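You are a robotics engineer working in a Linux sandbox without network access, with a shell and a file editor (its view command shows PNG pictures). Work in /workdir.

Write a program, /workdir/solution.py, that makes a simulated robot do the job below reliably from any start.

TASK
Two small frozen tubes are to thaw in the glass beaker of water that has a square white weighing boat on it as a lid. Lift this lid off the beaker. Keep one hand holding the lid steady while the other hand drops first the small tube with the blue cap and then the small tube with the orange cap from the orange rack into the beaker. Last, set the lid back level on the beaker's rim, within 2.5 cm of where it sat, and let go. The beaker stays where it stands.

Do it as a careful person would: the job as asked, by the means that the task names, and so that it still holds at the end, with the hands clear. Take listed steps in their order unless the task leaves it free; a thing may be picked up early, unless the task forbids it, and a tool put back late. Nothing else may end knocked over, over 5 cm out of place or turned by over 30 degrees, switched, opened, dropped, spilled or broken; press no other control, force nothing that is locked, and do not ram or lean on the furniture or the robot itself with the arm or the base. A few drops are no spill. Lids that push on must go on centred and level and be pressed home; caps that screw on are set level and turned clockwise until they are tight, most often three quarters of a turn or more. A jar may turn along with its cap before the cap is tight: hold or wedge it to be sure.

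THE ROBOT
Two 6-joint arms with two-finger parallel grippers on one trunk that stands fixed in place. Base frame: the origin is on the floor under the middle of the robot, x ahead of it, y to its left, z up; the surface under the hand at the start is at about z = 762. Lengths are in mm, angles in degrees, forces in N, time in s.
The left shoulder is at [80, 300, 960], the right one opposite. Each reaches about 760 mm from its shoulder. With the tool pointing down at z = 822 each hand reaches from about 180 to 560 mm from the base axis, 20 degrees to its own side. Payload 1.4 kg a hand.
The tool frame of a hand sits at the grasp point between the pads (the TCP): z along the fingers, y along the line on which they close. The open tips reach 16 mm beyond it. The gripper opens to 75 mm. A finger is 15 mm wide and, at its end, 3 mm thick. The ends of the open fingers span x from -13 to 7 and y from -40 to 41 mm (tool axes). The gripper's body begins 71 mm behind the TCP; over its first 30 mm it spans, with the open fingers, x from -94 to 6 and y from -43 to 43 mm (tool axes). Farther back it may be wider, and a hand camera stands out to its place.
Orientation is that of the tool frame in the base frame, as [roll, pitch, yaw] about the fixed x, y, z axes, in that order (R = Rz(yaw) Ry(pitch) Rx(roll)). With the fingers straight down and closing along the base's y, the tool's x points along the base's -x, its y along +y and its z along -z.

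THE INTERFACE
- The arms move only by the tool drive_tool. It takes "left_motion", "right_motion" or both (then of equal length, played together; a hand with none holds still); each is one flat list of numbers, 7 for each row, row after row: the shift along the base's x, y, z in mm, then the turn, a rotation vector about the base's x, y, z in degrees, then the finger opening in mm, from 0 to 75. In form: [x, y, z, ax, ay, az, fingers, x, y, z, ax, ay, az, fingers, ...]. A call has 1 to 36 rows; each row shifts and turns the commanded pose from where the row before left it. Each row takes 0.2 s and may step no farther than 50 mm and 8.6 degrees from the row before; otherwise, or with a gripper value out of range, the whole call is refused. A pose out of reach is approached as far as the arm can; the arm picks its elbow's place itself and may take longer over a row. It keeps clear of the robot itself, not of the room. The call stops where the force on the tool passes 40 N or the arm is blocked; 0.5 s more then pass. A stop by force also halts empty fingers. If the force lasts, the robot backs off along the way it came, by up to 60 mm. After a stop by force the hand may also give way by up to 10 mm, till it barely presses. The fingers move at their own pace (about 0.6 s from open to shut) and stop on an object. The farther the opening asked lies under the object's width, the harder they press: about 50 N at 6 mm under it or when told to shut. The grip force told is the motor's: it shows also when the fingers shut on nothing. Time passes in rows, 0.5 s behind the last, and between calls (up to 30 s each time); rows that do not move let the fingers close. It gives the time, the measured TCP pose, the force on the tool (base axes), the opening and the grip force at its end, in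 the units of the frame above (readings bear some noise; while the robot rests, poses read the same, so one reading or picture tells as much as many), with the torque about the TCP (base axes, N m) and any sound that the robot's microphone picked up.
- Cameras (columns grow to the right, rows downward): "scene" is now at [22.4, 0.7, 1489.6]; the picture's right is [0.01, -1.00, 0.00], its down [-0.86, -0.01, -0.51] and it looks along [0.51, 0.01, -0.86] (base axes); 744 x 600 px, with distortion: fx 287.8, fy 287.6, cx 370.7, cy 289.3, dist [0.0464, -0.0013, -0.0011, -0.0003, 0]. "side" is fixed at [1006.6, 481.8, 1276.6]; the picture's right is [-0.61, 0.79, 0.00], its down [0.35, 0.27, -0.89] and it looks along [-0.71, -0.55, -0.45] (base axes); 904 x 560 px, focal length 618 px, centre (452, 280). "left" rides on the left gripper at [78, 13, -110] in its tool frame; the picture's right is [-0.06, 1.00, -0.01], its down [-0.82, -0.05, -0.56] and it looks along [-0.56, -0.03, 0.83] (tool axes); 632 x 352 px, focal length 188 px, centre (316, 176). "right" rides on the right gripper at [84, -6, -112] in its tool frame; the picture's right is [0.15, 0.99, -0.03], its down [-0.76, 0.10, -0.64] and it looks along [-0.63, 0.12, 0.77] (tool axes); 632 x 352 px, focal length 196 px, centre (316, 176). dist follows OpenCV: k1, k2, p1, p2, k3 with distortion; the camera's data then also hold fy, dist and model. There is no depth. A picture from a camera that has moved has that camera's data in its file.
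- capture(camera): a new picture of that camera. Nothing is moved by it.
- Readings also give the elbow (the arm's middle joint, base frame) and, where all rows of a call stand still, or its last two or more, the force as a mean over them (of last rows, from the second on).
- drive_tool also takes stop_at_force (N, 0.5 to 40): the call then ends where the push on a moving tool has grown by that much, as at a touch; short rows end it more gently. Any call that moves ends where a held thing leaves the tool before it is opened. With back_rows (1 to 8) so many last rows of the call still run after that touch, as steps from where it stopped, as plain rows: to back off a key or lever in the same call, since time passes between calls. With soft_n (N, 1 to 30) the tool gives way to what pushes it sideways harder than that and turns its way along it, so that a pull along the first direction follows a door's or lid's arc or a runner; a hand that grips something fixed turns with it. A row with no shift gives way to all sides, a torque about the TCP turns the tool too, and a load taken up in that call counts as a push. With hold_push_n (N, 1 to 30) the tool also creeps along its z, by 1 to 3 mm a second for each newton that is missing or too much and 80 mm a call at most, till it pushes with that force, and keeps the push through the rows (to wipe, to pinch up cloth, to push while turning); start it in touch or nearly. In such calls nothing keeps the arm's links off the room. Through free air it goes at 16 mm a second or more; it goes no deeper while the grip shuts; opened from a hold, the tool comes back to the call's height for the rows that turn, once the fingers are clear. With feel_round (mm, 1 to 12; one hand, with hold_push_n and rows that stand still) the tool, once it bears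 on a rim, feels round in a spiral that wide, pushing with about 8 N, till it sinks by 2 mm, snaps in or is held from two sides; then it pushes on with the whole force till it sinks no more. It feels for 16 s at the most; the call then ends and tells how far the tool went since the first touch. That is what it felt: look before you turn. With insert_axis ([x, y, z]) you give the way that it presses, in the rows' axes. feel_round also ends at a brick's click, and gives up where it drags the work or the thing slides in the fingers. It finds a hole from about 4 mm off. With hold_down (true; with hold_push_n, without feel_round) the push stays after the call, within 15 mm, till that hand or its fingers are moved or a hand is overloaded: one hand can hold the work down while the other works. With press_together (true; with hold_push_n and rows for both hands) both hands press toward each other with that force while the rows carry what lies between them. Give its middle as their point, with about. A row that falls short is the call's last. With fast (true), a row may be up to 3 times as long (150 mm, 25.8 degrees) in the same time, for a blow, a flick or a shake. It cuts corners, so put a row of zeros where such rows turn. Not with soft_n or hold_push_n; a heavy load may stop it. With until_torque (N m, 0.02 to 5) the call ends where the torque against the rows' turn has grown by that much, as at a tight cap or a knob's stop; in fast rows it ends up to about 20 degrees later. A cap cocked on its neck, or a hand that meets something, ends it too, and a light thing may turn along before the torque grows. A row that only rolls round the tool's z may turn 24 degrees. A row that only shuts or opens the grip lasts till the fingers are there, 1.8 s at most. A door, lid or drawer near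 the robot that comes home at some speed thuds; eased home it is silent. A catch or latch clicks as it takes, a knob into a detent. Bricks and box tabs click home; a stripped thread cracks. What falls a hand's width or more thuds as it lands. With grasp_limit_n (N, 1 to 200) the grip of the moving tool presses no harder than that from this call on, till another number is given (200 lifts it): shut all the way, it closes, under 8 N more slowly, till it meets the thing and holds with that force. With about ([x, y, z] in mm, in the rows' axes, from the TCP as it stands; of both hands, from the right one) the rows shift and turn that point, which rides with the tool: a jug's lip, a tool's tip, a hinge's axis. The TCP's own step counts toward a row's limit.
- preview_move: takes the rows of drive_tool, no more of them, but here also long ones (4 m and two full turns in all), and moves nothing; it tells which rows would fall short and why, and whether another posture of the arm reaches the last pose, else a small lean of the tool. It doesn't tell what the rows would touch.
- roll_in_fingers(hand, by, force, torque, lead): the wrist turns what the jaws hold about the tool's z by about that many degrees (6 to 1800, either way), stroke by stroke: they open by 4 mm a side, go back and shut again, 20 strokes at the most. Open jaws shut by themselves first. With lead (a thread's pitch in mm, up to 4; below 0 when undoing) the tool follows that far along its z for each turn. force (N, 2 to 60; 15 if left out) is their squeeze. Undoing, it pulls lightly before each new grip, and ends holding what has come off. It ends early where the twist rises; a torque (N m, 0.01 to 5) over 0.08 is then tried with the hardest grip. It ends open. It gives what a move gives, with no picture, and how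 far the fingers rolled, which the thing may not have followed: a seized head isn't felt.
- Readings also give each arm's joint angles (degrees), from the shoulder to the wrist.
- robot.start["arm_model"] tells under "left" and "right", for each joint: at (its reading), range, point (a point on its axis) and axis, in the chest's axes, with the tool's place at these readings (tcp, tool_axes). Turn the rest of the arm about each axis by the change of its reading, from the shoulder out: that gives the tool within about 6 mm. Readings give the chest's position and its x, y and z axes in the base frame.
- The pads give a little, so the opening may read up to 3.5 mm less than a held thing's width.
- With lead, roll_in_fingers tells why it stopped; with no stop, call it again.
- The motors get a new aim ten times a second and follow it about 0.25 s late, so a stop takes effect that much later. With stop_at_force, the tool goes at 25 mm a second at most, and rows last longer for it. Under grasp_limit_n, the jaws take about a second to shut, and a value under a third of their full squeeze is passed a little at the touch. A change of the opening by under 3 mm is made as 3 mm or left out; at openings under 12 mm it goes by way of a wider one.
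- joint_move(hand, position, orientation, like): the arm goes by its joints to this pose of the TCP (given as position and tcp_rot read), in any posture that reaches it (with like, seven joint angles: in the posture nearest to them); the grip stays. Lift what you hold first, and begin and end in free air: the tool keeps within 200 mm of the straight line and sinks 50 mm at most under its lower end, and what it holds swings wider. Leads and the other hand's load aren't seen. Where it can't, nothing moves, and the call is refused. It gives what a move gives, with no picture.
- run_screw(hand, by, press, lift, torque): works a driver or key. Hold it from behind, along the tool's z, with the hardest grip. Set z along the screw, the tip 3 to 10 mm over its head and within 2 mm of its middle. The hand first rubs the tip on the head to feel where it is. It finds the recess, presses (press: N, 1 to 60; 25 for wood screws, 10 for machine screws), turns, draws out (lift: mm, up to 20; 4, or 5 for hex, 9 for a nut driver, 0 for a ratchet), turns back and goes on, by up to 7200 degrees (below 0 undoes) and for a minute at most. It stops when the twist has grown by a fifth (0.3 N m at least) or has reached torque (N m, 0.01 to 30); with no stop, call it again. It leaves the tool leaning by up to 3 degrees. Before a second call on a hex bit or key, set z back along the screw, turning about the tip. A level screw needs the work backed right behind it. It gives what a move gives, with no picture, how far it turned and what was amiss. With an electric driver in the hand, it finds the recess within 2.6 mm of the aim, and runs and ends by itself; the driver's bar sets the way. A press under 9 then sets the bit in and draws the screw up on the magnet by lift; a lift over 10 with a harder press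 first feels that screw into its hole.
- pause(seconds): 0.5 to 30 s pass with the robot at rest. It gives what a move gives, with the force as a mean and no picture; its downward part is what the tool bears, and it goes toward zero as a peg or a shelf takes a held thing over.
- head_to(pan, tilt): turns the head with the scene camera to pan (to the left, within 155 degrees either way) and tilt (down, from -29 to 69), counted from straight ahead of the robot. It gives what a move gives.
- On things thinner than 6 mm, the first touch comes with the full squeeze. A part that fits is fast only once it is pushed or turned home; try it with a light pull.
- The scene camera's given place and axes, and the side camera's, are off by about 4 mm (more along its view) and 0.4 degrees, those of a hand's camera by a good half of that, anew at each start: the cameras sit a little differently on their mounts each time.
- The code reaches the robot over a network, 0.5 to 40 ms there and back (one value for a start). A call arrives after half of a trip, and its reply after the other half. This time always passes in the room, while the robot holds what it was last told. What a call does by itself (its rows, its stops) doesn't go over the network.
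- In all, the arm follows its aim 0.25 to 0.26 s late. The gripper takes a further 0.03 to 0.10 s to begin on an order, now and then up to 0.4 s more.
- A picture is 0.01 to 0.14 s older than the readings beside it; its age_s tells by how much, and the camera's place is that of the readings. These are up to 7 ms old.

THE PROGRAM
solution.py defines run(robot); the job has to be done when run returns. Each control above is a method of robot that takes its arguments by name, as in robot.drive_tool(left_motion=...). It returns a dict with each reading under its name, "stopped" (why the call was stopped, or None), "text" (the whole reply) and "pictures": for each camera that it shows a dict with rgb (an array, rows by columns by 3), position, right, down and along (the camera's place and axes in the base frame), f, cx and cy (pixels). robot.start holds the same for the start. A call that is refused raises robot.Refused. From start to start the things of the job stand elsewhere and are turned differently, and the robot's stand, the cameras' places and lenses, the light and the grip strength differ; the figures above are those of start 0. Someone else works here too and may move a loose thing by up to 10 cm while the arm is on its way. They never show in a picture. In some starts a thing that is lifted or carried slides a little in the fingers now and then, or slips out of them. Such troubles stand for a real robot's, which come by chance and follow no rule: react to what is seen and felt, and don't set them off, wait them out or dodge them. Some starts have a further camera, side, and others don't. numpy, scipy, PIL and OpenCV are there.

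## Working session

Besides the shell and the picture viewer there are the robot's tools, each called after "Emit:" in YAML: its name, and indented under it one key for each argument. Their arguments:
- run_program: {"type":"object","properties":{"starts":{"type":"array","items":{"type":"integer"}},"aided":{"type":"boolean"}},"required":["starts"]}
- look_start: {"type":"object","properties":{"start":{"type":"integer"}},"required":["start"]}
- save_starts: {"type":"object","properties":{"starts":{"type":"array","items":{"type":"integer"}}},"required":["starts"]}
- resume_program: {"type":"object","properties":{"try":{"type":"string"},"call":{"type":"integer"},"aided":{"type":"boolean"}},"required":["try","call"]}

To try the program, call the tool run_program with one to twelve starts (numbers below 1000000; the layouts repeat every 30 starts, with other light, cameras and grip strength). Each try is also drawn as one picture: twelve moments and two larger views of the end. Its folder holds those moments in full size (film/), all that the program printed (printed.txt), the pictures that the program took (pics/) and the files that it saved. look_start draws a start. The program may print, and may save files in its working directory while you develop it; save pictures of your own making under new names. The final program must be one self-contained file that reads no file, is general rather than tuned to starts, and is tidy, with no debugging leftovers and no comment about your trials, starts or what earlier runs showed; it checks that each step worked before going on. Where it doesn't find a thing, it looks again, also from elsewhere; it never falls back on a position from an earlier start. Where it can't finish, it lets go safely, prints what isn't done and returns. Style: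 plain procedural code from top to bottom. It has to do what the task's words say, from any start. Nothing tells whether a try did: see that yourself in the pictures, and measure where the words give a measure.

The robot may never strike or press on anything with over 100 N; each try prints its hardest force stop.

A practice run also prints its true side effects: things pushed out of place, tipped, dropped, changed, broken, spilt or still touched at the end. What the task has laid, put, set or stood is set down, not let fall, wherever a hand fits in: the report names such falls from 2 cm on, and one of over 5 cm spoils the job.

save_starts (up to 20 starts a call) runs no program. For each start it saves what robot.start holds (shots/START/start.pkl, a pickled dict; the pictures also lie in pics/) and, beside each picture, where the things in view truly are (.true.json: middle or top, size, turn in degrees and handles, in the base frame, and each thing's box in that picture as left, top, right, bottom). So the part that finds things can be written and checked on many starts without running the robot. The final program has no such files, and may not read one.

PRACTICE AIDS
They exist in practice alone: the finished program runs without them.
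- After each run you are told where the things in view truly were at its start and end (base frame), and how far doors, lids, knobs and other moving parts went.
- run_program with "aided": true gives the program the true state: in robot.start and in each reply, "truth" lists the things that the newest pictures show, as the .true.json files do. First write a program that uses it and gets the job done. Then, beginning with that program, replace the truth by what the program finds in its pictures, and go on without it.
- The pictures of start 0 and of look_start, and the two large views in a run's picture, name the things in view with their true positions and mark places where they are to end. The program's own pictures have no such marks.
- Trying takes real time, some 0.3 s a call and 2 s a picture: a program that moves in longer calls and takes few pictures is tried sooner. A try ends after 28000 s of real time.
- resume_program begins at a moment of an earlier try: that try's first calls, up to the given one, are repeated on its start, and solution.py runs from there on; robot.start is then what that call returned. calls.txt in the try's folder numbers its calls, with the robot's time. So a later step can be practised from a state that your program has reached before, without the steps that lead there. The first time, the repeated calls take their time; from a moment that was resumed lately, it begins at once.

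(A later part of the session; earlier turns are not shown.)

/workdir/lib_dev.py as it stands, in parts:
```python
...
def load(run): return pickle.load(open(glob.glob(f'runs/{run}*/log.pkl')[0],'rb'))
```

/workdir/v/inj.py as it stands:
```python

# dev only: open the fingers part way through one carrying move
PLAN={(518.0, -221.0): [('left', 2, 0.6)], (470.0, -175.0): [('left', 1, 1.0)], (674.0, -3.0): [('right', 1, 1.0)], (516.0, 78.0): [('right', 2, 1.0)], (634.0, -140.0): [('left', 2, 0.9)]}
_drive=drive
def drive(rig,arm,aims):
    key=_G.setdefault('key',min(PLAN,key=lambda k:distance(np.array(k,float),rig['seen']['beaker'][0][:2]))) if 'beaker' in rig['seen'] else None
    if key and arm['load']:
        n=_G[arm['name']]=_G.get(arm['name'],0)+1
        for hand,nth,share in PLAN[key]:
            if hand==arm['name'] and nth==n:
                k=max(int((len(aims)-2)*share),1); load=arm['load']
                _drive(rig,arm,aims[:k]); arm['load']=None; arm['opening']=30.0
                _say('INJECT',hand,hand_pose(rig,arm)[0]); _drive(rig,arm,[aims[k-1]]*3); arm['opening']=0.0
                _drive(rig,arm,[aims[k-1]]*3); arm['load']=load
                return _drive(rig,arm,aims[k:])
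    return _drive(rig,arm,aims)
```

```bash
cd /workdir && cat src/e_planning.py src/f_job.py
```

```text
# ---------------------------------------------------------------- planning

def hand_points(arm, opening):
    """Points on the hand's surface, in the tool frame."""
    parts = gripper_parts(opening)
    between = [part[:4] * share + part[4:] * (1 - share) for part in parts for share in (0.25, 0.5, 0.75)]
    camera = arm["camera"][0] + np.array(list(itertools.product((-14, 14), repeat=3)))
    wrist = [circle(8) * radius + [x, 0, z] for x, z, radius in ((-44, -135, 35), (-65, -180, 55), (-50, -240, 50))]
    return np.vstack(parts + between + [camera] + wrist)


def lid_points():
    rim = lid_outline(1000 * UP, 1.0)[0]
    return np.vstack([rim, rim * LID_FOOT / LID_HALF - LID_DEPTH * UP])


def tube_points():
    return cylinder(CAP_RADIUS, -CAP_OVER_FOOT, 5)


def clearance(rig, arm, points):
    """The least distance of these points from the bench, the beaker's wall and the filled rack."""
    beaker, rack = known_pose(rig, arm, BEAKER)[0], known_pose(rig, arm, RACK)
    out, up = np.linalg.norm(flat(points - beaker), axis=1), points[:, 2] - beaker[2]
    beyond = np.abs((points - rack[0]) @ rack[1]) - [RACK_HALF[0], RACK_HALF[1], CAP_OVER_RACK + 5]
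    return min(np.hypot(out - BEAKER_RADIUS + 1, np.maximum(up, 0)).min(), up.min() + BEAKER_HEIGHT,
               np.linalg.norm(np.maximum(beyond, 0), axis=1).min())


def body_clearance(rig, arm, pose):
    """The clearance of the hand behind its fingertips."""
    points = hand_points(arm, 36)
    return clearance(rig, arm, placed(pose, points[points[:, 2] < -40]))


def outward_from(arm, place):
    return unit(flat(place - arm["points"][0]))


def reach_pose(arm, place, least_pitch):
    """The tool at this place, pitched no farther forward than the reach demands."""
    heading = heading_of(outward_from(arm, place))
    poses = [(place, tool_turn(heading, pitch)) for pitch in np.arange(least_pitch, 92, 2.5)]
    return next((pose for pose in poses if room_in_joints(arm, pose) > 8), poses[-1])


def viewing_pose(arm, target, depth, height):
    """A pose this high over the target from which the hand's camera sees it down to this depth."""
    outward = outward_from(arm, target)
    for back in range(40, 260, 15):
        pose = reach_pose(arm, target - back * outward + height * UP, 15)
        local = arm["camera"][1] @ ((target - 45 * outward - depth * UP - pose[0]) @ pose[1] - arm["camera"][0])
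        if np.all(np.abs(local[:2]) < 0.72 * arm["field"] * local[2]):
            break
    return pose


def swung(arm, pose, place):
    """The level pose that a thing has when the arm has swung it from pose to place."""
    swing = heading_of(outward_from(arm, place)) - heading_of(outward_from(arm, pose[0]))
    return place, yaw(heading_of(pose[1][:, 0]) + swing)


def carrying_pose(rig, arm, place):
    """The tool's pose that holds the lid level at this place."""
    tool = hand_pose(rig, arm)
    lid = composed(tool, arm["load"])
    return composed(swung(arm, lid, place), relative(lid, tool))


def lid_seat(rig):
    return known_pose(rig, rig["holder"], BEAKER)[0] + LID_DEPTH * UP


def plan_lid_grasp(rig, arm, lid):
    """The pose that pinches the middle of one sloping wall, and the way down that wall."""
    lean, ahead, options = np.radians(LID_SLOPE + 1), outward_from(arm, lid[0]), []
    hovering = swung(arm, lid, lid_seat(rig) + LIFT * UP)
    for quarter, side, pitch in itertools.product(range(4), (1, -1), range(0, 71, 7)):
        outward = lid[1] @ yaw(90 * quarter)[:, 0]
        along, down = side * np.cross(lid[1][:, 2], outward), -np.sin(lean) * outward - np.cos(lean) * lid[1][:, 2]
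        if along @ ahead < -0.3:
            continue
        sin, cos = np.sin(np.radians(pitch)), np.cos(np.radians(pitch))
        x, z = sin * down - cos * along, cos * down + sin * along
        place = lid[0] + (LID_HALF - 1.5) * outward + (14 - 5 * sin - 16 * cos) * down - 6 * sin * along
        pose = place, np.column_stack([x, np.cross(z, x), z])
        stations = pose, shifted(pose, -35 * down), composed(hovering, relative(lid, pose))
        room = min(room_in_joints(arm, station) for station in stations)
        free = min(body_clearance(rig, arm, station) for station in stations)
        if room > 0 and free > 8:
            cost = 2 * max(20 - room, 0) + 3 * max(25 - free, 0) + abs(pitch - 7) + 25 * outward[1] - 15 * along @ ahead
            options.append((cost, (pose, down)))
    if not options:
        raise Setback("the lid lies where the hand cannot take it")
    return cheapest(options)


def clutter(rig, arm, place):
    """The share of the ground under this place that is not bare, dark bench."""
    pixels = project(rig["overview"], plane_grid(flat(place - arm["offset"]) + BENCH_Z * UP, 70, 7))
    return 1 - np.mean((sample(rig["overview"]["rgb"], pixels).max(axis=-1) < 0.3) & in_sight(rig["overview"], pixels))


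def plan_lid_place(rig, arm):
    """Where to hold the lid: out of the other hand's way, and over bare bench if there is any."""
    hovering, other, options = lid_seat(rig) + LIFT * UP, rig["dropper"], []
    stations = hovering - 30 * UP, hovering + 30 * UP, known_pose(rig, arm, RACK)[0] + 90 * UP
    taken = np.vstack([placed(reach_pose(other, station, 50), hand_points(other, 75)) for station in stations])
    for bearing, away in itertools.product(range(-150, -14, 15), (130, 160, 190, 220)):
        place = hovering + away * yaw(bearing) @ outward_from(arm, hovering)
        tool = carrying_pose(rig, arm, place)
        points = placed(tool, np.vstack([hand_points(arm, 0), placed(arm["load"], lid_points())]))
        if room_in_joints(arm, tool) > 0 and clearance(rig, arm, points) > 20:
            crowding = max(65 - cdist(points, taken).min(), 0)
            options.append((100 * clutter(rig, arm, place) + 4 * crowding + 0.1 * away, place))
    if not options:
        raise Setback("there is no room to hold the lid aside")
    return cheapest(options)


def plan_tube_grasp(rig, arm, cap):
    """The pose that takes a standing tube by its cap."""
    options = []
    for swerve, pitch in itertools.product((0, -15, 15, -30, 30, -45, 45), range(20, 71, 5)):
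        rotation = tool_turn(heading_of(outward_from(arm, cap)) + swerve, pitch)
        pose = cap - rotation @ [-1, 0, 5], rotation
        room, free = room_in_joints(arm, shifted(pose, 45 * UP)), body_clearance(rig, arm, pose)
        if room > 0 and free > 5:
            options.append((abs(swerve) + abs(pitch - 35) + max(10 - room, 0) + 3 * max(18 - free, 0), pose))
    if not options:
        raise Setback("the tube stands where the hand cannot take it")
    return cheapest(options)


def plan_pick_up(rig, arm, tube, standing):
    """The pose that takes a lying tube by its middle, with the fingertips on what it lies on."""
    middle, options = placed(tube, TUBE_MIDDLE), []
    on_rack = over_rack(known_pose(rig, arm, RACK), middle)
    tips = np.array([point for point in hand_points(arm, 28) if point[2] > -20])
    for end, skew, pitch in itertools.product((0, 180), range(-45, 46, 15), range(0, 51, 5)):
        heading = heading_of(tube[1][:, 2]) + end + skew
        rotation = tool_turn(heading, pitch)
        pose = middle - flat(rotation @ [0, 0, 11]) - (CAP_RADIUS + (tips @ rotation[2]).min()) * UP, rotation
        ahead = yaw(heading)[:, 0] @ outward_from(arm, middle)
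        if ahead < -0.3 or body_clearance(rig, arm, pose) < 3:
            continue
        if any(distance(flat(placed(pose, tips)), flat(cap)).min() < CAP_RADIUS + 2 for cap in standing):
            continue
        room = room_in_joints(arm, shifted(pose, 40 * UP))
        if room > 0 and (on_rack or clearance(rig, arm, placed(pose, tips) + 10 * UP) > 3):
            options.append((3 * abs(skew) + abs(pitch - 15) + max(10 - room, 0) - 10 * ahead, pose))
    if not options:
        raise Setback("the tube lies where the hand cannot take it")
    return cheapest(options)


def plan_set_down(rig, arm, outline):
    """The pose that sets the held thing on bare bench near by."""
    tool, options = hand_pose(rig, arm), []
    points = np.vstack([hand_points(arm, 28), placed(arm["load"], outline)])
    bench = known_pose(rig, arm, BEAKER)[0][2] - BEAKER_HEIGHT
    for place in plane_grid(flat(known_pose(rig, arm, BEAKER)[0]), 240, 60).reshape(-1, 3):
        rotation = yaw(heading_of(outward_from(arm, place)) - heading_of(outward_from(arm, tool[0]))) @ tool[1]
        pose = place + (bench + 1 - (points @ rotation[2]).min()) * UP, rotation
        if clearance(rig, arm, placed(pose, points) + 30 * UP) > 25 and room_in_joints(arm, shifted(pose, 130 * UP)) > 0:
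            options.append((2000 * clutter(rig, arm, placed(pose, arm["load"][0])) + distance(pose[0], tool[0]), pose))
    if not options:
        raise Setback("there is no free place on the bench")
    return cheapest(options)


def plan_drop(rig, arm, beaker, sideways):
    """The poses over and in the beaker's mouth. The tube leans, so that it won't stay standing."""
    outward, options = outward_from(arm, beaker), []
    points = np.vstack([hand_points(arm, 24), placed(arm["load"], tube_points())])
    for pitch in np.arange(20, 86, 2.5):
        rotation = tool_turn(heading_of(outward), pitch)
        place = beaker + sideways * np.cross(UP, outward) - rotation @ placed(arm["load"], TUBE_MIDDLE)
        over = flat(place) + (beaker[2] + 70) * UP, rotation
        poses = [(place + rise * UP, rotation) for rise in range(0, 40, 3)]
        drop = next((pose for pose in poses if clearance(rig, arm, placed(pose, points)) > 10), None)
        if drop and room_in_joints(arm, over) > 0:
            upright = max(17 - tilt_of(rotation @ arm["load"][1]), 0)
            options.append((3 * upright + 0.5 * abs(pitch - 50) + distance(drop[0], place), (over, drop)))
    if not options:
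        raise Setback("the beaker stands where the hand cannot reach it")
    return cheapest(options)


# ---------------------------------------------------------------- going to the things

def travel(rig, arm, goal):
    """Goes up clear of the things on the bench, then to the goal."""
    now = hand_pose(rig, arm)
    rise = max(min(goal[0][2], BENCH_Z + arm["offset"][2] + 170) - now[0][2], 0)
    back = 0.4 * max(rise - 30, 0) * outward_from(arm, now[0])
    move(rig, arm, [shifted(now, min(rise, 30) * UP), shifted(now, rise * UP - back), goal], 18 if arm["load"] else 25)


def park(rig, arm):
    """Draws the hand up and back, out of the head camera's and the other hand's way."""
    heading = np.copysign(12, arm["points"][0][1])
    goal = flat(arm["points"][0]) + yaw(heading) @ [240, 0, BENCH_Z + 250], tool_turn(heading, 15)
    if distance(hand_pose(rig, arm)[0], goal[0]) > 20:
        travel(rig, arm, goal)


def clear_the_view(rig):
    park(rig, rig["dropper"])
    if holds(rig, rig["holder"]):
        hold_lid_aside(rig)
    else:
        park(rig, rig["holder"])


def find(rig, arm, thing):
    """Takes the hand to where it sees the thing well, and measures it from there."""
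    if thing["name"] in rig["missing"]:
        clear_the_view(rig)
        survey(rig, thing)
    for _ in range(3):
        expected, (depth, height) = known_pose(rig, arm, thing)[0], thing["viewing"]
        height = max(height, known_pose(rig, arm, BEAKER)[0][2] + 48 - expected[2]) + 15 * (rig["setbacks"] % 3)
        travel(rig, arm, viewing_pose(arm, expected, depth, height))
        if not arm["load"] and arm["opening"] < 75:
            set_fingers(rig, arm, 75.0)
        view = hand_view(rig, arm)
        if arm["load"]:
            view["hidden"] |= hull_mask(view, placed(composed(view["tool"], arm["load"]), cylinder(10, -48, 6)))
        pose, view = measure(rig, arm, thing, view)
        if distance(pose[0], expected) < 40:
            return pose, view
    rig["missing"].add(thing["name"])
    raise Setback(f"the {thing['name']} does not stay in its place")


def close_in(rig, arm, thing, grasp, way):
    """Steers the open hand along way to the grasp, keeping the thing in sight. Gives the thing's pose."""
    pose = known_pose(rig, arm, thing)
    grasp, way = relative(pose, grasp), way @ pose[1]
    for back, within, step, leeway in ((45, 6, 20, 4), (22, 4, 7, 2.5), (0, 2, 7, 2.5)):
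        settle(rig, arm, composed(pose, shifted(grasp, -back * way)), within, step)
        seen = track(rig, arm, thing, leeway)
        if seen is None:
            move(rig, arm, [composed(pose, shifted(grasp, -45 * way))], 8)
            raise Setback(f"the {thing['name']} is no longer where it was")
        pose = seen
    if distance(hand_pose(rig, arm)[0], composed(pose, grasp)[0]) > 2.5:
        settle(rig, arm, composed(pose, grasp))
    return pose


# ---------------------------------------------------------------- the steps of the job

def look_around(rig):
    clear_the_view(rig)
    survey(rig, RACK)
    survey(rig, LID)
    rig["seen"]["beaker"] = shifted(rig["seen"]["lid"], -LID_DEPTH * UP)
    rig["overview"] = head_view(rig)


def take_lid(rig):
    """Picks the lid up from wherever it lies, and lifts it to the carrying height."""
    arm = rig["holder"]
    park(rig, rig["dropper"])
    lid, _ = find(rig, arm, LID)
    if "lid" not in rig["touched"]:
        arm["seen"]["beaker"] = shifted(lid, -LID_DEPTH * UP)
    arm["opening"] = 32.0
    lid = close_in(rig, arm, LID, *plan_lid_grasp(rig, arm, lid))
    if "lid" not in rig["touched"]:
        arm["seen"]["beaker"] = shifted(lid, -LID_DEPTH * UP)
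    rig["touched"].add("lid")
    grip(rig, arm, lid, LID_GAP)
    rig["missing"].add("lid")
    raised = shifted(hand_pose(rig, arm), 20 * UP)
    move(rig, arm, [raised, carrying_pose(rig, arm, flat(lid[0]) + (lid_seat(rig)[2] + LIFT) * UP)], 8)
    look_at_held_lid(rig, arm)


def hold_lid_aside(rig):
    arm = rig["holder"]
    if not holds(rig, arm):
        take_lid(rig)
    lid = composed(hand_pose(rig, arm), arm["load"])[0]
    if distance(flat(lid), flat(lid_seat(rig))) < 120:
        raised = flat(lid) + (lid_seat(rig)[2] + LIFT) * UP
        move(rig, arm, [carrying_pose(rig, arm, place) for place in (raised, plan_lid_place(rig, arm))], 15)


def take_tube(rig, colour):
    """Takes the tube from the rack, or from where it has fallen. Tells whether it was found."""
    arm = rig["dropper"]
    rack, view = find(rig, arm, RACK)
    caps = read_rack(view, rack)
    cap = cheapest([(-brilliance(rgb, colour), place) for place, rgb in caps if brilliance(rgb, colour) > 0.2])
    if cap is None or colour in rig["touched"]:
        clear_the_view(rig)
        fallen = spot_fallen_tube(rig, colour)
        if fallen:
            pick_up_tube(rig, colour, shifted(fallen, arm["offset"]), [place for place, _ in caps])
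        if fallen or cap is None:
            return bool(fallen)
    arm["opening"] = 36.0
    grasp = plan_tube_grasp(rig, arm, cap)
    rack_now = close_in(rig, arm, RACK, grasp, unit(0.4 * unit(flat(grasp[1][:, 2])) - UP))
    rig["touched"].add(colour)
    grip(rig, arm, composed(rack_now, relative(rack, (cap, np.eye(3)))), TUBE_GAP)
    move(rig, arm, [shifted(hand_pose(rig, arm), 40 * UP)], 8)
    return True


def pick_up_tube(rig, colour, tube, standing):
    arm = rig["dropper"]
    travel(rig, arm, viewing_pose(arm, placed(tube, TUBE_MIDDLE), 0, 125))
    tube = lying_tube(hand_view(rig, arm), colour, tube[0], 50)
    if tube is None:
        raise Setback(f"the hand does not see the fallen tube with the {colour} cap")
    standing = [cap for cap in standing if distance(flat(placed(tube, tube_points())), flat(cap)).min() > 6]
    grasp = relative(tube, plan_pick_up(rig, arm, tube, standing))
    arm["opening"] = 28.0
    settle(rig, arm, shifted(composed(tube, grasp), 35 * UP), 5, 15)
    tube = lying_tube(hand_view(rig, arm), colour, tube[0], 12) or tube
    settle(rig, arm, shifted(composed(tube, grasp), 15 * UP), 2.5)
    move(rig, arm, [shifted(composed(tube, grasp), -3 * UP)], 5)
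    grip(rig, arm, tube, TUBE_GAP)
    move(rig, arm, [shifted(hand_pose(rig, arm), 35 * UP)], 8)


def drop_tube(rig, colour):
    arm = rig["dropper"]
    beaker = find(rig, arm, BEAKER)[0][0]
    over, drop = plan_drop(rig, arm, beaker, 5 if colour == "blue" else -5)
    settle(rig, arm, over, 7, 18)
    settle(rig, arm, drop, 4)
    water = colours_within(hand_view(rig, arm), beaker + cylinder(WATER_RADIUS, WATER_FOOT, WATER_TOP))
    if len(water) > 300 and np.mean(water.max(axis=1) > 0.25) < 0.6:
        raise Setback("the beaker is no longer under the tube")
    if not holds(rig, rig["holder"]):
        raise Setback("the lid is no longer in the hand")
    set_fingers(rig, arm, 24.0)
    move(rig, arm, [over], 15)


def lies_in_beaker(rig, colour):
    arm = rig["dropper"]
    arm["opening"] = 75.0
    beaker = known_pose(rig, arm, BEAKER)[0]
    for height in (75, 130):
        travel(rig, arm, viewing_pose(arm, beaker, BEAKER_HEIGHT, height))
        if shows_cap_in_water(hand_view(rig, arm), beaker, colour):
            return True
    clear_the_view(rig)
    survey(rig, BEAKER)
    return shows_cap_in_water(head_view(rig), rig["seen"]["beaker"][0], colour)


def transfer_tube(rig, colour):
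    hold_lid_aside(rig)
    if holds(rig, rig["dropper"]) or take_tube(rig, colour):
        drop_tube(rig, colour)
    if not lies_in_beaker(rig, colour):
        raise Setback(f"the tube with the {colour} cap does not show in the beaker")


def put_lid_back(rig):
    arm = rig["holder"]
    park(rig, rig["dropper"])
    if not holds(rig, arm):
        take_lid(rig)
    if "beaker" in rig["missing"]:
        clear_the_view(rig)
        survey(rig, BEAKER)
    for _ in range(3):
        seat = lid_seat(rig)
        settle(rig, arm, carrying_pose(rig, arm, seat + LIFT * UP), 5, 15)
        measure(rig, arm, BEAKER, look_at_held_lid(rig, arm))
        if distance(flat(composed(hand_pose(rig, arm), arm["load"])[0]), flat(lid_seat(rig))) < 10:
            break
    seat = seat + flat(lid_seat(rig) - seat) / 2
    settle(rig, arm, carrying_pose(rig, arm, seat + 10 * UP), 4)
    look_at_held_lid(rig, arm)
    settle(rig, arm, carrying_pose(rig, arm, seat))
    look_at_held_lid(rig, arm)
    tool = hand_pose(rig, arm)
    lid = composed(tool, arm["load"])
    if distance(lid[0], seat) > 8 or tilt_of(lid[1]) > 8:
        raise Setback("the lid does not come down level on the rim")
    set_fingers(rig, arm, 32.0)
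    arm["seen"]["lid"] = lid
    rig["missing"].discard("lid")
    move(rig, arm, [shifted(tool, 42 * UP + 17 * unit(flat(tool[0] - lid[0])))], 8)
    arm["opening"] = 75.0
    lid, _ = find(rig, arm, LID)
    if distance(lid[0], seat) > 14 or tilt_of(lid[1]) > 6:
        raise Setback("the lid does not lie level on the rim")
    park(rig, arm)


def let_go(rig, arm, outline):
    """Sets down on the bench what the hand still holds, and draws the hand back."""
    if holds(rig, arm):
        pose = plan_set_down(rig, arm, outline)
        travel(rig, arm, shifted(pose, 130 * UP))
        move(rig, arm, [pose], 10)
        set_fingers(rig, arm, 28.0)
    park(rig, arm)


def give_up(rig, tubes):
    undone = [f"the tube with the {colour} cap is not in the beaker" for colour in tubes]
    undone.append("the lid is not back on the beaker" if "lid" in rig["touched"] else "the lid was not lifted")
    for _ in range(2):
        try:
            let_go(rig, rig["dropper"], tube_points())
            if holds(rig, rig["holder"]):
                put_lid_back(rig)
                undone.pop()
        except (Setback, rig["robot"].Refused) as setback:
            print("Setback:", setback)
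    try:
        let_go(rig, rig["holder"], lid_points())
    except (Setback, rig["robot"].Refused) as setback:
        print("Setback:", setback)
    print("Not done:", "; ".join(undone) or "nothing")


def run(robot):
    rig = {"robot": robot, "reading": robot.start, "head": None, "overview": None, "setbacks": 0,
           "holder": make_arm(robot.start, LID_HAND), "dropper": make_arm(robot.start, TUBE_HAND),
           "seen": {},           # the things' poses by the head's camera
           "missing": set(),     # things that the head has to find anew before a hand goes for them
           "touched": set()}     # things that a hand has gripped, so that they may lie anywhere
    tubes = ["blue", "orange"]
    while rig["setbacks"] < ATTEMPTS:
        try:
            if rig["overview"] is None:
                look_around(rig)
            while tubes:
                transfer_tube(rig, tubes[0])
                tubes.pop(0)
            put_lid_back(rig)
            print("Done: both tubes are in the beaker, and the lid is back on it.")
            return
        except (Setback, robot.Refused) as setback:
            print("Setback:", setback)
            rig["setbacks"] += 1
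    give_up(rig, tubes)
```

```bash
cd /workdir && cat src/z_dev.py; cat inj.sh inject.py build.sh; cat runs/009_start79/dev.txt | cut -c1-220; ls runs/009_start79
```

```text
import pickle as _pickle, traceback as _tb
np.set_printoptions(precision=1,suppress=True,linewidth=220)
class _Log:
    def __init__(s,r): s.r=r; s.start=r.start; s.Refused=r.Refused; s.L=[('start',{},r.start)]
    def __getattr__(s,n):
        def f(**k):
            o=getattr(s.r,n)(**k); s.L.append((n,k,o))
            odd=[l for l in o['text'].split('\n') if not l.startswith(('t:','left_','right_','chest','head pan','taken','left joints','right joints','stops so far','stopped in'))]
            if odd or o.get('stopped'): _say('  !!',o.get('stopped'),odd)
            return o
        return f
_G={}
def _say(*a):
    print(' '.join(' '.join(str(x) for x in (f"[{len(_G['r'].L)-1}]",)+a).split()).replace('[ ','['),file=_G['f'],flush=True)
def _wrap(name,after):
    fn=globals().get(name)
    if fn is None: return
    def w(*a,**k):
        r=fn(*a,**k); after(r,*a,**k); return r
    globals()[name]=w
def _ps(p): return f"{p[0]} y{heading_of(p[1][:,0]):.0f} t{tilt_of(p[1]):.0f}"
def _a_move(r,rig,arm,poses,*a,**k):
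    n=arm['name']; _say('move',n,rig['reading']['t'],'to',poses[-1][0],'p',round(180-tilt_of(poses[-1][1])),'err',hand_pose(rig,arm)[0]-poses[-1][0],'w',finger_gap(rig,arm))
def _a_fit(r,view,shade,thing,guess,*a,**k):
    if r:
        v=twisted(view,r['twist']); r['uv']=project(v,placed(r['pose'],outline_in(v,thing['fine'],r['pose'])[0]))
        _G['fits'].append((len(_G['r'].L)-1,[thing['name'].upper()],r['score'],r['uv'],r['pose']))
def _scores(): return [round(f[2]*100) for f in _G['fits'] if f[0]==len(_G['r'].L)-1]
_wrap('move',_a_move); _wrap('fit_thing',_a_fit)
_wrap('note_fit',lambda r,rig,arm,thing,fit:_say('seen',arm['name'],thing['name'],_ps(fit['pose']),round(fit['score']*100),'tw',arm['twist'],_scores()))
_wrap('survey',lambda r,rig,thing:_say('survey',thing['name'],_ps(rig['seen'][thing['name']]),_scores()))
_wrap('look_at_held_lid',lambda r,rig,arm:_say('held',_ps(composed(r['tool'],arm['load'])),arm['load'][0],_scores()))
_wrap('set_fingers',lambda r,rig,arm,*a,**k:_say('fingers',arm['name'],a,finger_gap(rig,arm),rig['reading'][arm['name']+'_gripper_force']))
_wrap('read_rack',lambda r,view,rack,*a:_say('caps',[(*np.round((c-rack[0])@rack[1])[:2].astype(int).tolist(),int(100*k.max()*tint(k,'blue')),int(100*k.max()*tint(k,'orange'))) for c,k in r]))
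_wrap('shows_cap_in_water',lambda r,view,b,c:_say('in water',c,r))
def _a_lying(r,view,colour,*a):
    _say('lying',colour,r and (r[0],round(heading_of(r[1][:,2]))))
    if r: _G['fits'].append((len(_G['r'].L)-1,['TUBE%d'%r[0][2]],0,project(view,placed(r,tube_points())),r))
_wrap('lying_tube',_a_lying)
_init=Setback.__init__
def _si(self,*a): _init(self,*a); _say('SETBACK',*a,_scores())
Setback.__init__=_si
_run=run
def run(robot):
    _G.update(r=_Log(robot),f=open('dev.txt','w'),fits=[])
    try: _run(_G['r'])
    except Exception: _say(_tb.format_exc()); print(_tb.format_exc()[-400:])
    _pickle.dump(_G['r'].L,open('log.pkl','wb')); _pickle.dump(_G['fits'],open('fits.pkl','wb'))
#!/bin/bash
# usage: inj.sh "{layout:[(hand,nth loaded drive,share)],...}"
cd /workdir; python3 - "$1" <<'P'
import sys; from lib_dev import *
plan={tuple(truth(s)['salt beaker']['centre'][:2]):v for s,v in eval(sys.argv[1]).items()}
open('v/inj.py','w').write(open('inject.py').read().replace('__PLAN__',repr(plan)))
P
./build.sh dev v/inj.py

# dev only: open the fingers part way through one carrying move
PLAN=__PLAN__
_drive=drive
def drive(rig,arm,aims):
    key=_G.setdefault('key',min(PLAN,key=lambda k:distance(np.array(k,float),rig['seen']['beaker'][0][:2]))) if 'beaker' in rig['seen'] else None
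    if key and arm['load']:
        n=_G[arm['name']]=_G.get(arm['name'],0)+1
        for hand,nth,share in PLAN[key]:
            if hand==arm['name'] and nth==n:
                k=max(int((len(aims)-2)*share),1); load=arm['load']
                _drive(rig,arm,aims[:k]); arm['load']=None; arm['opening']=30.0
                _say('INJECT',hand,hand_pose(rig,arm)[0]); _drive(rig,arm,[aims[k-1]]*3); arm['opening']=0.0
                _drive(rig,arm,[aims[k-1]]*3); arm['load']=load
                return _drive(rig,arm,aims[k:])
    return _drive(rig,arm,aims)
#!/bin/bash
cd /workdir
cat src/[a-y]_*.py > clean.py
if [ "$1" = final ]; then cp clean.py solution.py; else cat clean.py src/z_dev.py $2 > solution.py; fi
python3 -c "import ast;ast.parse(open('solution.py').read())"
[1] move left 3.4 to [294.9 350. 1012. ] p 15 err [-0.6 0.3 -0.9] w 75.0
[2] move right 5.7 to [294.9 -349.8 1012. ] p 15 err [0.2 -0.6 0. ] w 75.0
[4] survey rack [556.7 190.3 788. ] y130 t0 [97, 57, 54, 40]
[5] survey lid [626.9 -134.6 872. ] y79 t0 [97, 68, 50, 48]
[7] move right 12.3 to [588.5 -145.8 937. ] p 30 err [-0.2 -0.2 1.4] w 75.0
[8] seen right lid [635. -137.1 867.1] y81 t0 99 tw [0.7 3. -0.5] [99, 31, 55, 20]
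[9] move right 16.0 to [622.9 -192.9 910.8] p 36 err [-0.9 0.3 1. ] w 33.0
[10] seen right lid [632.6 -142.3 868.3] y81 t0 97 tw [1.8 3.1 0.2] [97, 98, 97, 79, 36]
[11] move right 18.3 to [621.9 -189.2 890.9] p 36 err [-1.8 -0.5 -2.1] w 33.0
[12] seen right lid [632.5 -140.1 868.1] y80 t0 93 tw [1.8 3.1 -0. ] [93, 95, 64, 94, 84]
[13] move right 20.6 to [623. -178.6 870.3] p 36 err [-0.4 1. 0.1] w 33.0
[14] seen right lid [632.5 -139.6 868.3] y80 t0 88 tw [1.9 3.1 -0.1] [88, 88, 87, 52, 34]
[15] fingers right (0.0,) 2.3 18.8
[16] move right 25.8 to [622.9 -178.2 899.9] p 35 err [-0.5 0. -3. ] w 2.3
[17] held [631.1 -142.8 895.5] y81 t1 [4.9 33. 14.8] [95, 60, 87, 33, 18, 31, 34]
[18] move right 29.6 to [658.2 -325.6 900.4] p 35 err [-1.1 0.2 1.2] w 2.3
[19] move left 33.4 to [517.7 198.9 900. ] p 15 err [0. -0.2 -0.3] w 75.0
[20] seen left rack [564.1 188.2 778.2] y126 t0 68 tw [-0.2 -2.1 0. ] [68, 30, 48, 15]
[20] caps [(60, 24, 1, 0), (12, 24, 94, 0), (60, -24, 0, 0), (12, -24, 5, 0), (-36, 24, 0, 39), (-36, -24, 0, 4)]
[21] move left 36.1 to [517.8 188.5 845.5] p 35 err [-1.4 -0.3 -1.5] w 42.1
[22] seen left rack [564.6 188.1 776. ] y126 t0 77 tw [0.3 -1.8 -0. ] [77, 77, 31, 76, 38]
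[23] move left 38.6 to [526.7 186.3 821.9] p 35 err [-0.4 0.5 0.6] w 36.1
[24] seen left rack [563.6 188.2 774.9] y126 t0 77 tw [0.5 -1.6 -0.2] [77, 77, 77, 32, 10]
[25] move left 41.0 to [533.6 184.4 800.4] p 35 err [-0.6 1.1 0.8] w 36.1
[26] seen left rack [563.4 188. 774.8] y127 t0 76 tw [0.6 -1.5 -0.3] [76, 76, 17, 21, 75]
[27] fingers left (0.0,) 11.6 17.6
[28] move left 46.6 to [532.9 185.3 841. ] p 35 err [-1.4 1. -1.8] w 11.6
[29] INJECT left [537.8 -31.1 916.9]
[30] !! None ['heard: thud']
[32] SETBACK the left hand lost what it held []
[33] move left 59.9 to [524.3 196.7 905.2] p 15 err [-1. -0.6 0.8] w 0.0
[34] fingers left (75.0,) 75.0 0.0
[35] seen left rack [562.7 189. 778. ] y126 t0 67 tw [0.5 -1.5 -0.3] [67, 33, 43, 39]
[35] caps [(60, 24, 1, 0), (60, -24, 0, 0), (12, -24, 7, 0), (-36, 24, 0, 41), (-36, -24, 0, 7)]
[36] move left 65.9 to [294.9 350. 1012. ] p 15 err [-1. -0.4 2. ] w 75.0
[37] lying blue None
[37] lying blue (array([589.8, -94.2, 768.5]), -30)
[38] move left 73.5 to [535.7 -53.5 883.7] p 35 err [0.3 -0.1 0.7] w 75.0
[39] lying blue (array([599.7, -102.8, 758.7]), -36)
[40] move left 77.0 to [577.2 -86.4 802.1] p 45 err [0.3 -2.1 1.7] w 30.0
[41] lying blue (array([605.7, -104.3, 758.7]), -30)
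[42] move left 79.3 to [581.6 -90.4 782.1] p 45 err [-0. -0.3 2.3] w 26.9
[43] move left 81.6 to [581.6 -90.4 764.1] p 45 err [0.3 -0.1 3.4] w 26.9
[44] fingers left (0.0,) 9.9 11.7
[45] !! stopped in row 9 (left hand): the held thing left the tool; the commanded pose is now the measured one []
[45] SETBACK stopped in row 9 (left hand): the held thing left the tool; the commanded pose is now the measured one []
[46] move left 90.9 to [523.7 197.6 920.2] p 15 err [1.2 -0.4 -0.6] w 0.0
[47] fingers left (75.0,) 74.8 0.0
[48] seen left rack [562.7 189.1 778.5] y126 t0 63 tw [0.4 -1.5 -0.3] [63, 29, 38, 14]
[48] caps [(60, 24, 1, 0), (60, -24, 0, 0), (12, -24, 3, 0), (-36, 24, 0, 38), (-36, -24, 0, 6)]
[49] move left 96.5 to [294.9 350. 1012. ] p 15 err [0.9 -0.8 1.4] w 74.8
[50] lying blue None
[50] lying blue (array([594.3, -103.2, 768.5]), -12)
[51] move left 103.8 to [538.5 -67.6 883.7] p 38 err [1. 1. 2.1] w 74.8
[52] lying blue (array([604.2, -111.8, 758.7]), -18)
[53] move left 107.1 to [578.6 -101.4 802.1] p 45 err [-0.1 0.9 -1.5] w 29.8
[54] lying blue (array([608.7, -113.3, 758.7]), -18)
[55] move left 109.2 to [583.1 -102.9 782.1] p 45 err [0.7 0.2 2.3] w 26.8
[56] move left 111.5 to [583.1 -102.9 764.1] p 45 err [0.3 -0.3 2.8] w 26.8
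[57] fingers left (0.0,) 10.1 13.8
[58] move left 115.9 to [585.9 -104. 802.6] p 46 err [-1.4 2. -8.4] w 10.1
[59] move left 119.5 to [530.8 -58. 947.2] p 40 err [-0.7 0.4 -4.4] w 10.1
[60] seen left beaker [635.7 -141.8 842. ] y-7 t0 91 tw [0.4 -1.5 -0.3] [91, 90, 18]
[61] move left 122.7 to [633. -132.6 912. ] p 68 err [-0.7 0.6 -0.3] w 10.1
[62] move left 125.4 to [633. -132.6 863.4] p 68 err [0.1 -0. -0.8] w 10.1
[64] fingers left (24.0,) 24.1 0.0
[65] move left 129.3 to [633. -132.6 912. ] p 68 err [0. 0.7 -5.5] w 24.1
[66] move left 132.0 to [544.5 -71.7 917. ] p 42 err [0.1 0.8 -2.6] w 74.6
[67] in water blue True
[68] move left 135.8 to [523.6 197.7 920.5] p 15 err [-1.2 0.4 -0.9] w 74.6
[69] seen left rack [563.4 188.8 779. ] y127 t0 64 tw [0.3 -1.6 -0.2] [64, 30, 40, 33]
[69] caps [(60, 24, 1, 0), (60, -24, 0, 0), (12, -24, 4, 0), (-36, 24, 0, 37), (-36, -24, 0, 7)]
[70] move left 138.9 to [546.1 151.5 846.3] p 35 err [0. -0.4 2.5] w 35.8
[71] seen left rack [565.3 190.1 775.3] y127 t0 77 tw [0.3 -1.6 -0.3] [77, 78, 53, 57, 45]
[72] move left 141.6 to [556.1 150.3 821.3] p 35 err [-1.9 0.4 -0.7] w 35.8
[73] seen left rack [565.6 190.8 775.3] y127 t0 86 tw [0.5 -1.5 -0.4] [86, 86, 62, 85, 46]
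[74] move left 144.0 to [564.4 148.7 800.8] p 35 err [-0.6 0. 0.4] w 35.8
[75] seen left rack [565.7 190.9 775.1] y127 t0 82 tw [0.6 -1.4 -0.5] [82, 82, 28, 81, 55]
[76] fingers left (0.0,) 11.6 19.5
[77] move left 149.6 to [564.1 148.4 841.3] p 35 err [-0.2 0. -0.3] w 11.6
[78] move left 154.5 to [532.6 -62.6 947. ] p 40 err [0.9 -0.4 1.1] w 11.4
[79] seen left beaker [635.1 -142.6 841.9] y0 t0 76 tw [0.6 -1.4 -0.5] [76, 44, 52]
[80] move left 157.4 to [619.4 -137.4 911.9] p 65 err [1. -0.3 7.5] w 11.4
[81] move left 158.9 to [619.4 -137.4 911.9] p 65 err [0.1 1.3 2.2] w 11.4
[82] move left 161.8 to [619.4 -137.4 860.8] p 65 err [0.1 0.5 0.2] w 11.4
[84] fingers left (24.0,) 24.4 0.0
[85] move left 165.6 to [619.4 -137.4 911.9] p 65 err [0.5 0.6 -4. ] w 24.4
[86] move left 168.1 to [544. -72.4 916.9] p 42 err [-0.6 0.3 -2.7] w 75.0
[87] in water orange False
[88] move left 170.3 to [520.2 -54.1 971.9] p 40 err [1.7 1.1 4.6] w 75.0
[89] in water orange False
[90] move left 175.5 to [294.9 350. 1012. ] p 15 err [-1.7 -0.1 0.6] w 75.0
[91] survey beaker [629.1 -135.7 852. ] y-0 t0 [83, 39, 46, 39]
[92] in water orange False
[92] SETBACK the tube with the orange cap does not show in the beaker []
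[93] move left 179.8 to [526.6 199.3 890.2] p 15 err [0.3 0.5 -3.1] w 75.0
[94] seen left rack [561.3 188.2 777.5] y127 t0 63 tw [0.5 -1.4 -0.5] [63, 30, 31, 35]
[94] caps [(60, 24, 3, 0), (60, -24, 0, 0), (12, -24, 6, 0), (-36, -24, 0, 5)]
[95] move left 184.1 to [294.9 350. 1012. ] p 15 err [-1.6 -0.4 0.5] w 75.0
[96] lying orange (array([510.7, 172.8, 794.5]), -174)
[97] move left 188.2 to [499.3 183.1 909.7] p 15 err [-1.6 1. -0.9] w 75.0
[98] lying orange (array([523.6, 165.7, 784.7]), -66)
[99] move left 193.4 to [514.3 186.6 830. ] p 15 err [-0.5 0. -0.8] w 26.9
[100] lying orange (array([531.1, 171.7, 784.7]), 108)
[100] SETBACK the way of the left hand leads out of its reach [0]
[101] move left 197.7 to [522.2 197. 905.2] p 15 err [0.1 0.5 1.5] w 26.9
[102] fingers left (75.0,) 74.6 0.1
[103] seen left rack [562.3 187.9 778. ] y127 t0 62 tw [0.4 -1.5 -0.4] [62, 28, 31, 32]
[103] caps [(60, 24, 0, 0), (60, -24, 0, 0), (12, -24, 8, 0), (-36, -24, 0, 5)]
[104] move left 203.5 to [294.9 350. 1012. ] p 15 err [-0.4 0.2 0.4] w 74.6
[105] lying orange (array([510.7, 172.8, 794.5]), -174)
[106] move left 207.6 to [499.3 183.1 909.7] p 15 err [-1.1 0.4 -1. ] w 74.6
[107] lying orange (array([523.6, 165.7, 784.7]), -66)
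[108] move left 212.8 to [514.3 186.6 830. ] p 15 err [0.3 -0.1 1.1] w 29.6
[109] lying orange (array([534.1, 170.2, 784.7]), 108)
[109] SETBACK the way of the left hand leads out of its reach [0]
[110] move left 217.3 to [523.3 196.6 920.2] p 15 err [0.4 -0.7 -3.1] w 29.6
[111] fingers left (75.0,) 75.0 0.1
[112] seen left rack [562.8 188.8 778.4] y127 t0 61 tw [0.3 -1.5 -0.4] [61, 31, 38, 32]
[112] caps [(60, 24, 1, 0), (60, -24, 0, 0), (12, -24, 2, 0), (-36, -24, 0, 8)]
[113] move left 223.0 to [294.9 350. 1012. ] p 15 err [-1.5 -0.6 0.1] w 75.0
[114] lying orange (array([510.7, 172.8, 794.5]), -174)
[115] move left 227.2 to [499.3 183.1 909.7] p 15 err [-0.2 0.2 2.5] w 75.0
[116] lying orange (array([541.6, 143.2, 784.7]), 138)
[116] SETBACK the tube lies where the hand cannot take it [0]
[117] move left 229.2 to [523.7 197.5 890.4] p 15 err [0.9 -0.6 -0.5] w 75.0
[118] seen left rack [563.1 189.8 777.7] y127 t0 65 tw [0.2 -1.6 -0.4] [65, 31, 43, 36]
[118] caps [(60, 24, 0, 0), (60, -24, 0, 0), (12, -24, 0, 0), (-36, -24, 0, 6)]
[119] move left 233.5 to [294.9 350. 1012. ] p 15 err [0.3 -0.4 0.7] w 75.0
[120] lying orange (array([539.2, 138.3, 794.5]), 180)
[121] move left 237.9 to [528.5 148.5 909.7] p 15 err [0.9 -0.7 -0.9] w 75.0
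[122] lying orange (array([555.1, 129.7, 784.7]), -66)
[123] move left 243.0 to [545.8 150.6 830. ] p 15 err [1. -0.2 0.2] w 26.9
[124] lying orange (array([565.6, 132.7, 784.7]), 108)
[124] SETBACK the way of the left hand leads out of its reach [0]
[125] move left 247.4 to [524.1 198.3 905.2] p 15 err [-0.1 0.2 -1.3] w 26.9
[126] fingers left (75.0,) 74.7 0.1
[127] seen left rack [563.3 189.3 778.3] y127 t0 62 tw [0.1 -1.7 -0.4] [62, 28, 32, 34]
[127] caps [(60, 24, 1, 0), (60, -24, 0, 0), (12, -24, 4, 0), (-36, -24, 0, 1)]
[128] move left 253.2 to [294.9 350. 1012. ] p 15 err [0. 0.8 0.7] w 74.7
[129] lying orange (array([510.7, 172.8, 794.5]), -174)
[130] move left 257.2 to [499.3 183.1 909.7] p 15 err [0.4 -0.1 1.9] w 74.7
[131] lying orange (array([538.6, 147.7, 784.7]), -66)
[131] SETBACK the tube lies where the hand cannot take it [0]
[132] move left 259.3 to [524.3 197.9 920.3] p 15 err [0.3 -0.2 2.7] w 74.7
[133] seen left rack [563.5 189.3 778.9] y127 t0 59 tw [0. -1.8 -0.4] [59, 29, 36, 26]
[133] caps [(60, 24, 1, 0), (60, -24, 0, 0), (12, -24, 6, 0), (-36, -24, 0, 7)]
[134] move left 263.5 to [294.9 350. 1012. ] p 15 err [0.1 -1. 0.9] w 74.7
[135] lying orange (array([510.7, 172.8, 794.5]), -174)
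[136] move left 267.5 to [499.3 183.1 909.7] p 15 err [-0. 0.1 1.9] w 74.7
[137] lying orange (array([525.1, 167.2, 784.7]), -66)
[138] move left 272.8 to [515.8 188.1 830. ] p 15 err [0.2 0.9 3.4] w 29.7
[139] lying orange (array([528.1, 177.7, 784.7]), -60)
[140] move left 275.1 to [516.7 197.5 810. ] p 15 err [0.1 1. 1.9] w 29.7
[141] move left 277.4 to [516.7 197.5 792. ] p 15 err [0.4 -1.6 0.3] w 29.7
[142] fingers left (0.0,) 0.1 0.0
[143] fingers left (28.0,) 28.1 0.1
[143] SETBACK the left hand got no good hold []
[144] move left 285.6 to [524.4 197.9 890.9] p 15 err [1.4 -1.2 0.5] w 28.1
[145] fingers left (75.0,) 74.8 0.1
[146] seen left rack [559.2 188. 778.3] y129 t0 59 tw [-0.1 -1.8 -0.3] [59, 29, 38, 35]
[146] caps [(60, 24, 2, 0), (60, -24, 0, 0), (12, -24, 5, 0), (-36, -24, 0, 7)]
[147] move left 291.4 to [294.9 350. 1012. ] p 15 err [0. -0.5 0.9] w 74.8
[148] lying orange (array([519.7, 157.8, 794.5]), 144)
[148] lying orange (array([538.4, 163.3, 768.5]), 144)
[149] move left 297.4 to [523.6 160.9 883.7] p 15 err [1.8 -0.7 2.1] w 74.8
[150] lying orange (array([554.3, 142.7, 758.7]), -60)
[151] move left 302.0 to [542.9 162.5 804. ] p 15 err [2.4 0.1 2.3] w 26.8
[152] lying orange (array([557.3, 132.2, 758.7]), 108)
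[152] SETBACK the way of the left hand leads out of its reach [0]
[153] move left 307.5 to [294.9 350. 1012. ] p 15 err [0.4 -0.5 -0.1] w 26.8
[154] move right 311.3 to [628.7 -173.6 899.2] p 35 err [-1.9 0.3 -0.8] w 2.3
[155] held [635.7 -137.9 896.1] y81 t0 [4.7 33.1 15. ] [93, 57, 85, 34, 16, 33, 42]
[155] seen right beaker [634.1 -138.9 846.6] y-3 t0 63 tw [1.9 3.1 -0.1] [93, 57, 85, 34, 16, 33, 42, 63, 42, 20]
[156] move right 313.4 to [626.7 -174. 879.4] p 35 err [-1.8 -0.8 -2.6] w 2.3
[157] held [634.1 -139.7 874.3] y81 t1 [4.5 32.9 15. ] [93, 93, 90, 25, 16, 30, 38]
[158] move right 315.4 to [626.5 -173.7 869.3] p 35 err [-0.1 -0.9 2.4] w 2.3
[159] move right 316.9 to [626.5 -173.7 869.3] p 35 err [-0.2 -0.5 2.3] w 2.3
[160] held [635.5 -138.8 869.5] y81 t0 [4.5 33.1 14.9] [93, 93, 85, 30, 10, 30, 31]
[161] fingers right (32.0,) 32.3 0.2
[162] move right 320.9 to [622. -190.7 913.6] p 35 err [-0.1 0.7 -1.8] w 32.3
[163] move right 323.8 to [597. -149.6 949.5] p 30 err [-0.5 -0.6 -3.8] w 74.9
[164] seen right lid [638.7 -137. 867.9] y79 t1 100 tw [1.9 3.1 -0.1] [100, 31, 74, 73]
[165] move right 328.3 to [294.9 -349.8 1012. ] p 15 err [-1.9 1. 3.1] w 74.9
calls.txt
dev.txt
film
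film.png
fits.pkl
log.pkl
pics
printed.txt
solution.py
```

```bash
cd /workdir && cat tr.py show.py lib_dev.py; python3 tr.py 009_start79 | cut -c1-220 | head -80
```

```text
from lib_dev import *
import sys
L=load(sys.argv[1]); last={}
for i,(n,k,o) in enumerate(L):
    for t in o.get('truth',[]):
        if t['name'] in ('weighing boat','salt beaker','reagent rack','frozen buffer tube','master mix tube'):
            s=([int(c) for c in t['centre']],t['yaw'],t['tilt'])
            if last.get(t['name'])!=s: print(i,t['name'][:8],*s,end=' | ')
            last[t['name']]=s
from lib_dev import *
import sys
from clean import *
# usage: show.py run [calls...]
run=sys.argv[1]; L=load(run); F=pickle.load(open(glob.glob(f'runs/{run}*/fits.pkl')[0],'rb'))
want=[int(a) for a in sys.argv[2:]]; ims=[];lab=[]
lid=max([f for f in F if f[1]==['LID'] and f[0]==F[0][0]],key=lambda f:f[2])[4][0]
W,H=380,280
for i,(n,k,o) in enumerate(L):
    if n!='capture' or (want and i not in want): continue
    c=k['camera']; p=o['pictures'][c]; v=make_view(p)
    if c=='side': m=project(v,lid); K=1.3*np.linalg.norm(lid-v['position'])/p['f']
    elif c=='scene': m=project(v,lid+[0,60,-60]); K=.6*900/p['f']
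    else: m=np.array([310,105]); K=-1.35
    im=cv2.warpAffine(p['rgb'],np.array([[K,0,W/2-K*m[0]],[0,K,H/2-K*m[1]]]),(W,H),flags=cv2.INTER_CUBIC)
    for kind in set(str(f[1]) for f in F if f[0]==i):
        f=max([f for f in F if f[0]==i and str(f[1])==kind],key=lambda f:f[2])
        for u in (f[3]-m)*K+[W/2,H/2]: cv2.circle(im,(int(u[0]*8),int(u[1]*8)),5,(0,255,0),-1,cv2.LINE_AA,3)
    ims.append(im); lab.append(f'{i} {c}')
montage(ims,min(5,len(ims)),labels=lab)
import json,glob,pickle,numpy as np,os
def truth(s):
    T={}
    for f in glob.glob(f'shots/{s}/pics/*.true.json'):
        for t in json.load(open(f))['things']: T[t['name']]=t
    return T
def start(s): return pickle.load(open(f'shots/{s}/start.pkl','rb'))
import cv2
def montage(ims,n,path='v/a.png',labels=None):
    ims=[np.ascontiguousarray(i).copy() for i in ims]
    for k,i in enumerate(ims): cv2.putText(i,str(labels[k] if labels else k),(4,16),0,.5,(255,255,0),1,cv2.LINE_AA)
    while len(ims)%n: ims.append(ims[0]*0)
    cv2.imwrite(path,np.vstack([np.hstack(ims[i:i+n]) for i in range(0,len(ims),n)])[...,::-1])
def load(run): return pickle.load(open(glob.glob(f'runs/{run}*/log.pkl')[0],'rb'))
0 weighing [634, -141, 850] -101.0 0 | 0 frozen b [537, 183, 774] 142.0 0 | 0 salt bea [634, -141, 795] -101.0 0 | 0 master m [567, 146, 774] -21.0 0 | 15 weighing [634, -142, 851] -102.0 1 | 16 weighing [633, -142, 877]
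```

```bash
cd /workdir && python3 show.py 009_start79 67 83 87 89 92 96 98 100 155 157; python3 - <<'P'
from lib_dev import *
L=load('009_start79')
for i,(n,k,o) in enumerate(L):
    if i in (67,87,89,92,155,165,44,45): print(i,n,[ (t['name'][:6],t['centre'],t['tilt']) for t in o.get('truth',[]) if 'tube' in t['name'] and ('froz' in t['name'] or 'master' in t['name'])])
P
```

```text
44 drive_tool [('frozen', [573.0, -89.0, 756.0], 90), ('master', [567.0, 146.0, 774.0], 0), ('frozen', [594.0, -101.0, 756.0], 90), ('master', [567.0, 146.0, 798.0], 0)]
45 drive_tool [('frozen', [573.0, -102.0, 756.0], 89), ('master', [567.0, 146.0, 774.0], 0), ('frozen', [596.0, -108.0, 756.0], 89), ('master', [567.0, 146.0, 798.0], 0)]
67 capture [('frozen', [631.0, -143.0, 760.0], 89), ('master', [567.0, 146.0, 774.0], 0), ('frozen', [651.0, -157.0, 760.0], 89), ('master', [567.0, 146.0, 798.0], 0)]
87 capture [('frozen', [633.0, -141.0, 760.0], 89), ('master', [624.0, -151.0, 765.0], 74), ('master', [614.0, -130.0, 771.0], 74), ('frozen', [653.0, -156.0, 760.0], 89)]
89 capture [('frozen', [633.0, -141.0, 760.0], 89), ('master', [624.0, -151.0, 765.0], 74), ('frozen', [653.0, -156.0, 760.0], 89), ('master', [614.0, -130.0, 771.0], 74)]
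92 capture [('frozen', [633.0, -141.0, 760.0], 89), ('master', [624.0, -151.0, 765.0], 74), ('frozen', [653.0, -156.0, 760.0], 89), ('master', [614.0, -130.0, 771.0], 74)]
155 capture [('frozen', [633.0, -141.0, 760.0], 89), ('master', [624.0, -151.0, 765.0], 74), ('master', [614.0, -130.0, 771.0], 74), ('frozen', [653.0, -156.0, 760.0], 89)]
165 drive_tool [('frozen', [633.0, -141.0, 760.0], 89), ('master', [624.0, -151.0, 765.0], 74)]Traceback (most recent call last):
  File "/workdir/show.py", line 7, in <module>
    lid=max([f for f in F if f[1]==['LID'] and f[0]==F[0][0]],key=lambda f:f[2])[4][0]
        ~~~^^^^^^^^^^^^^^^^^^^^^^^^^^^^^^^^^^^^^^^^^^^^^^^^^^^^^^^^^^^^^^^^^^^^^
ValueError: max() iterable argument is empty
```

View /workdir/v/a.png

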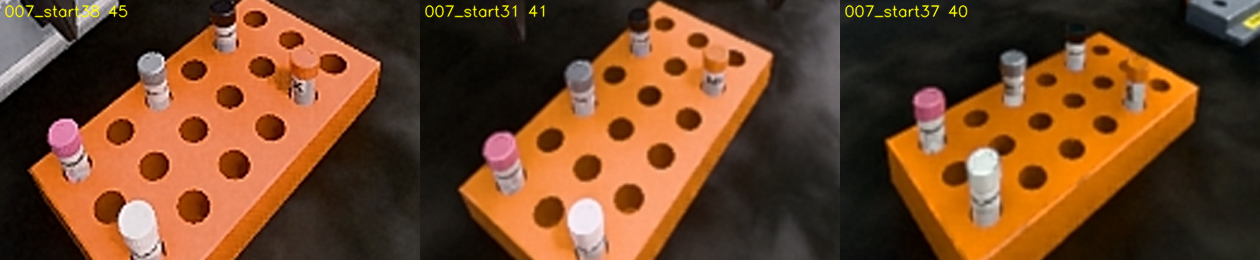

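```bash
cd /workdir && sed -i "s/^lid=max.*/first=min(f[0] for f in F if f[1]==['LID']); lid=max([f for f in F if f[1]==['LID'] and f[0]==first],key=lambda f:f[2])[4][0]/" show.py && python3 show.py 009_start79 67 83 87 89 92 96 98 100 155 157
```

```text
(no output)
```

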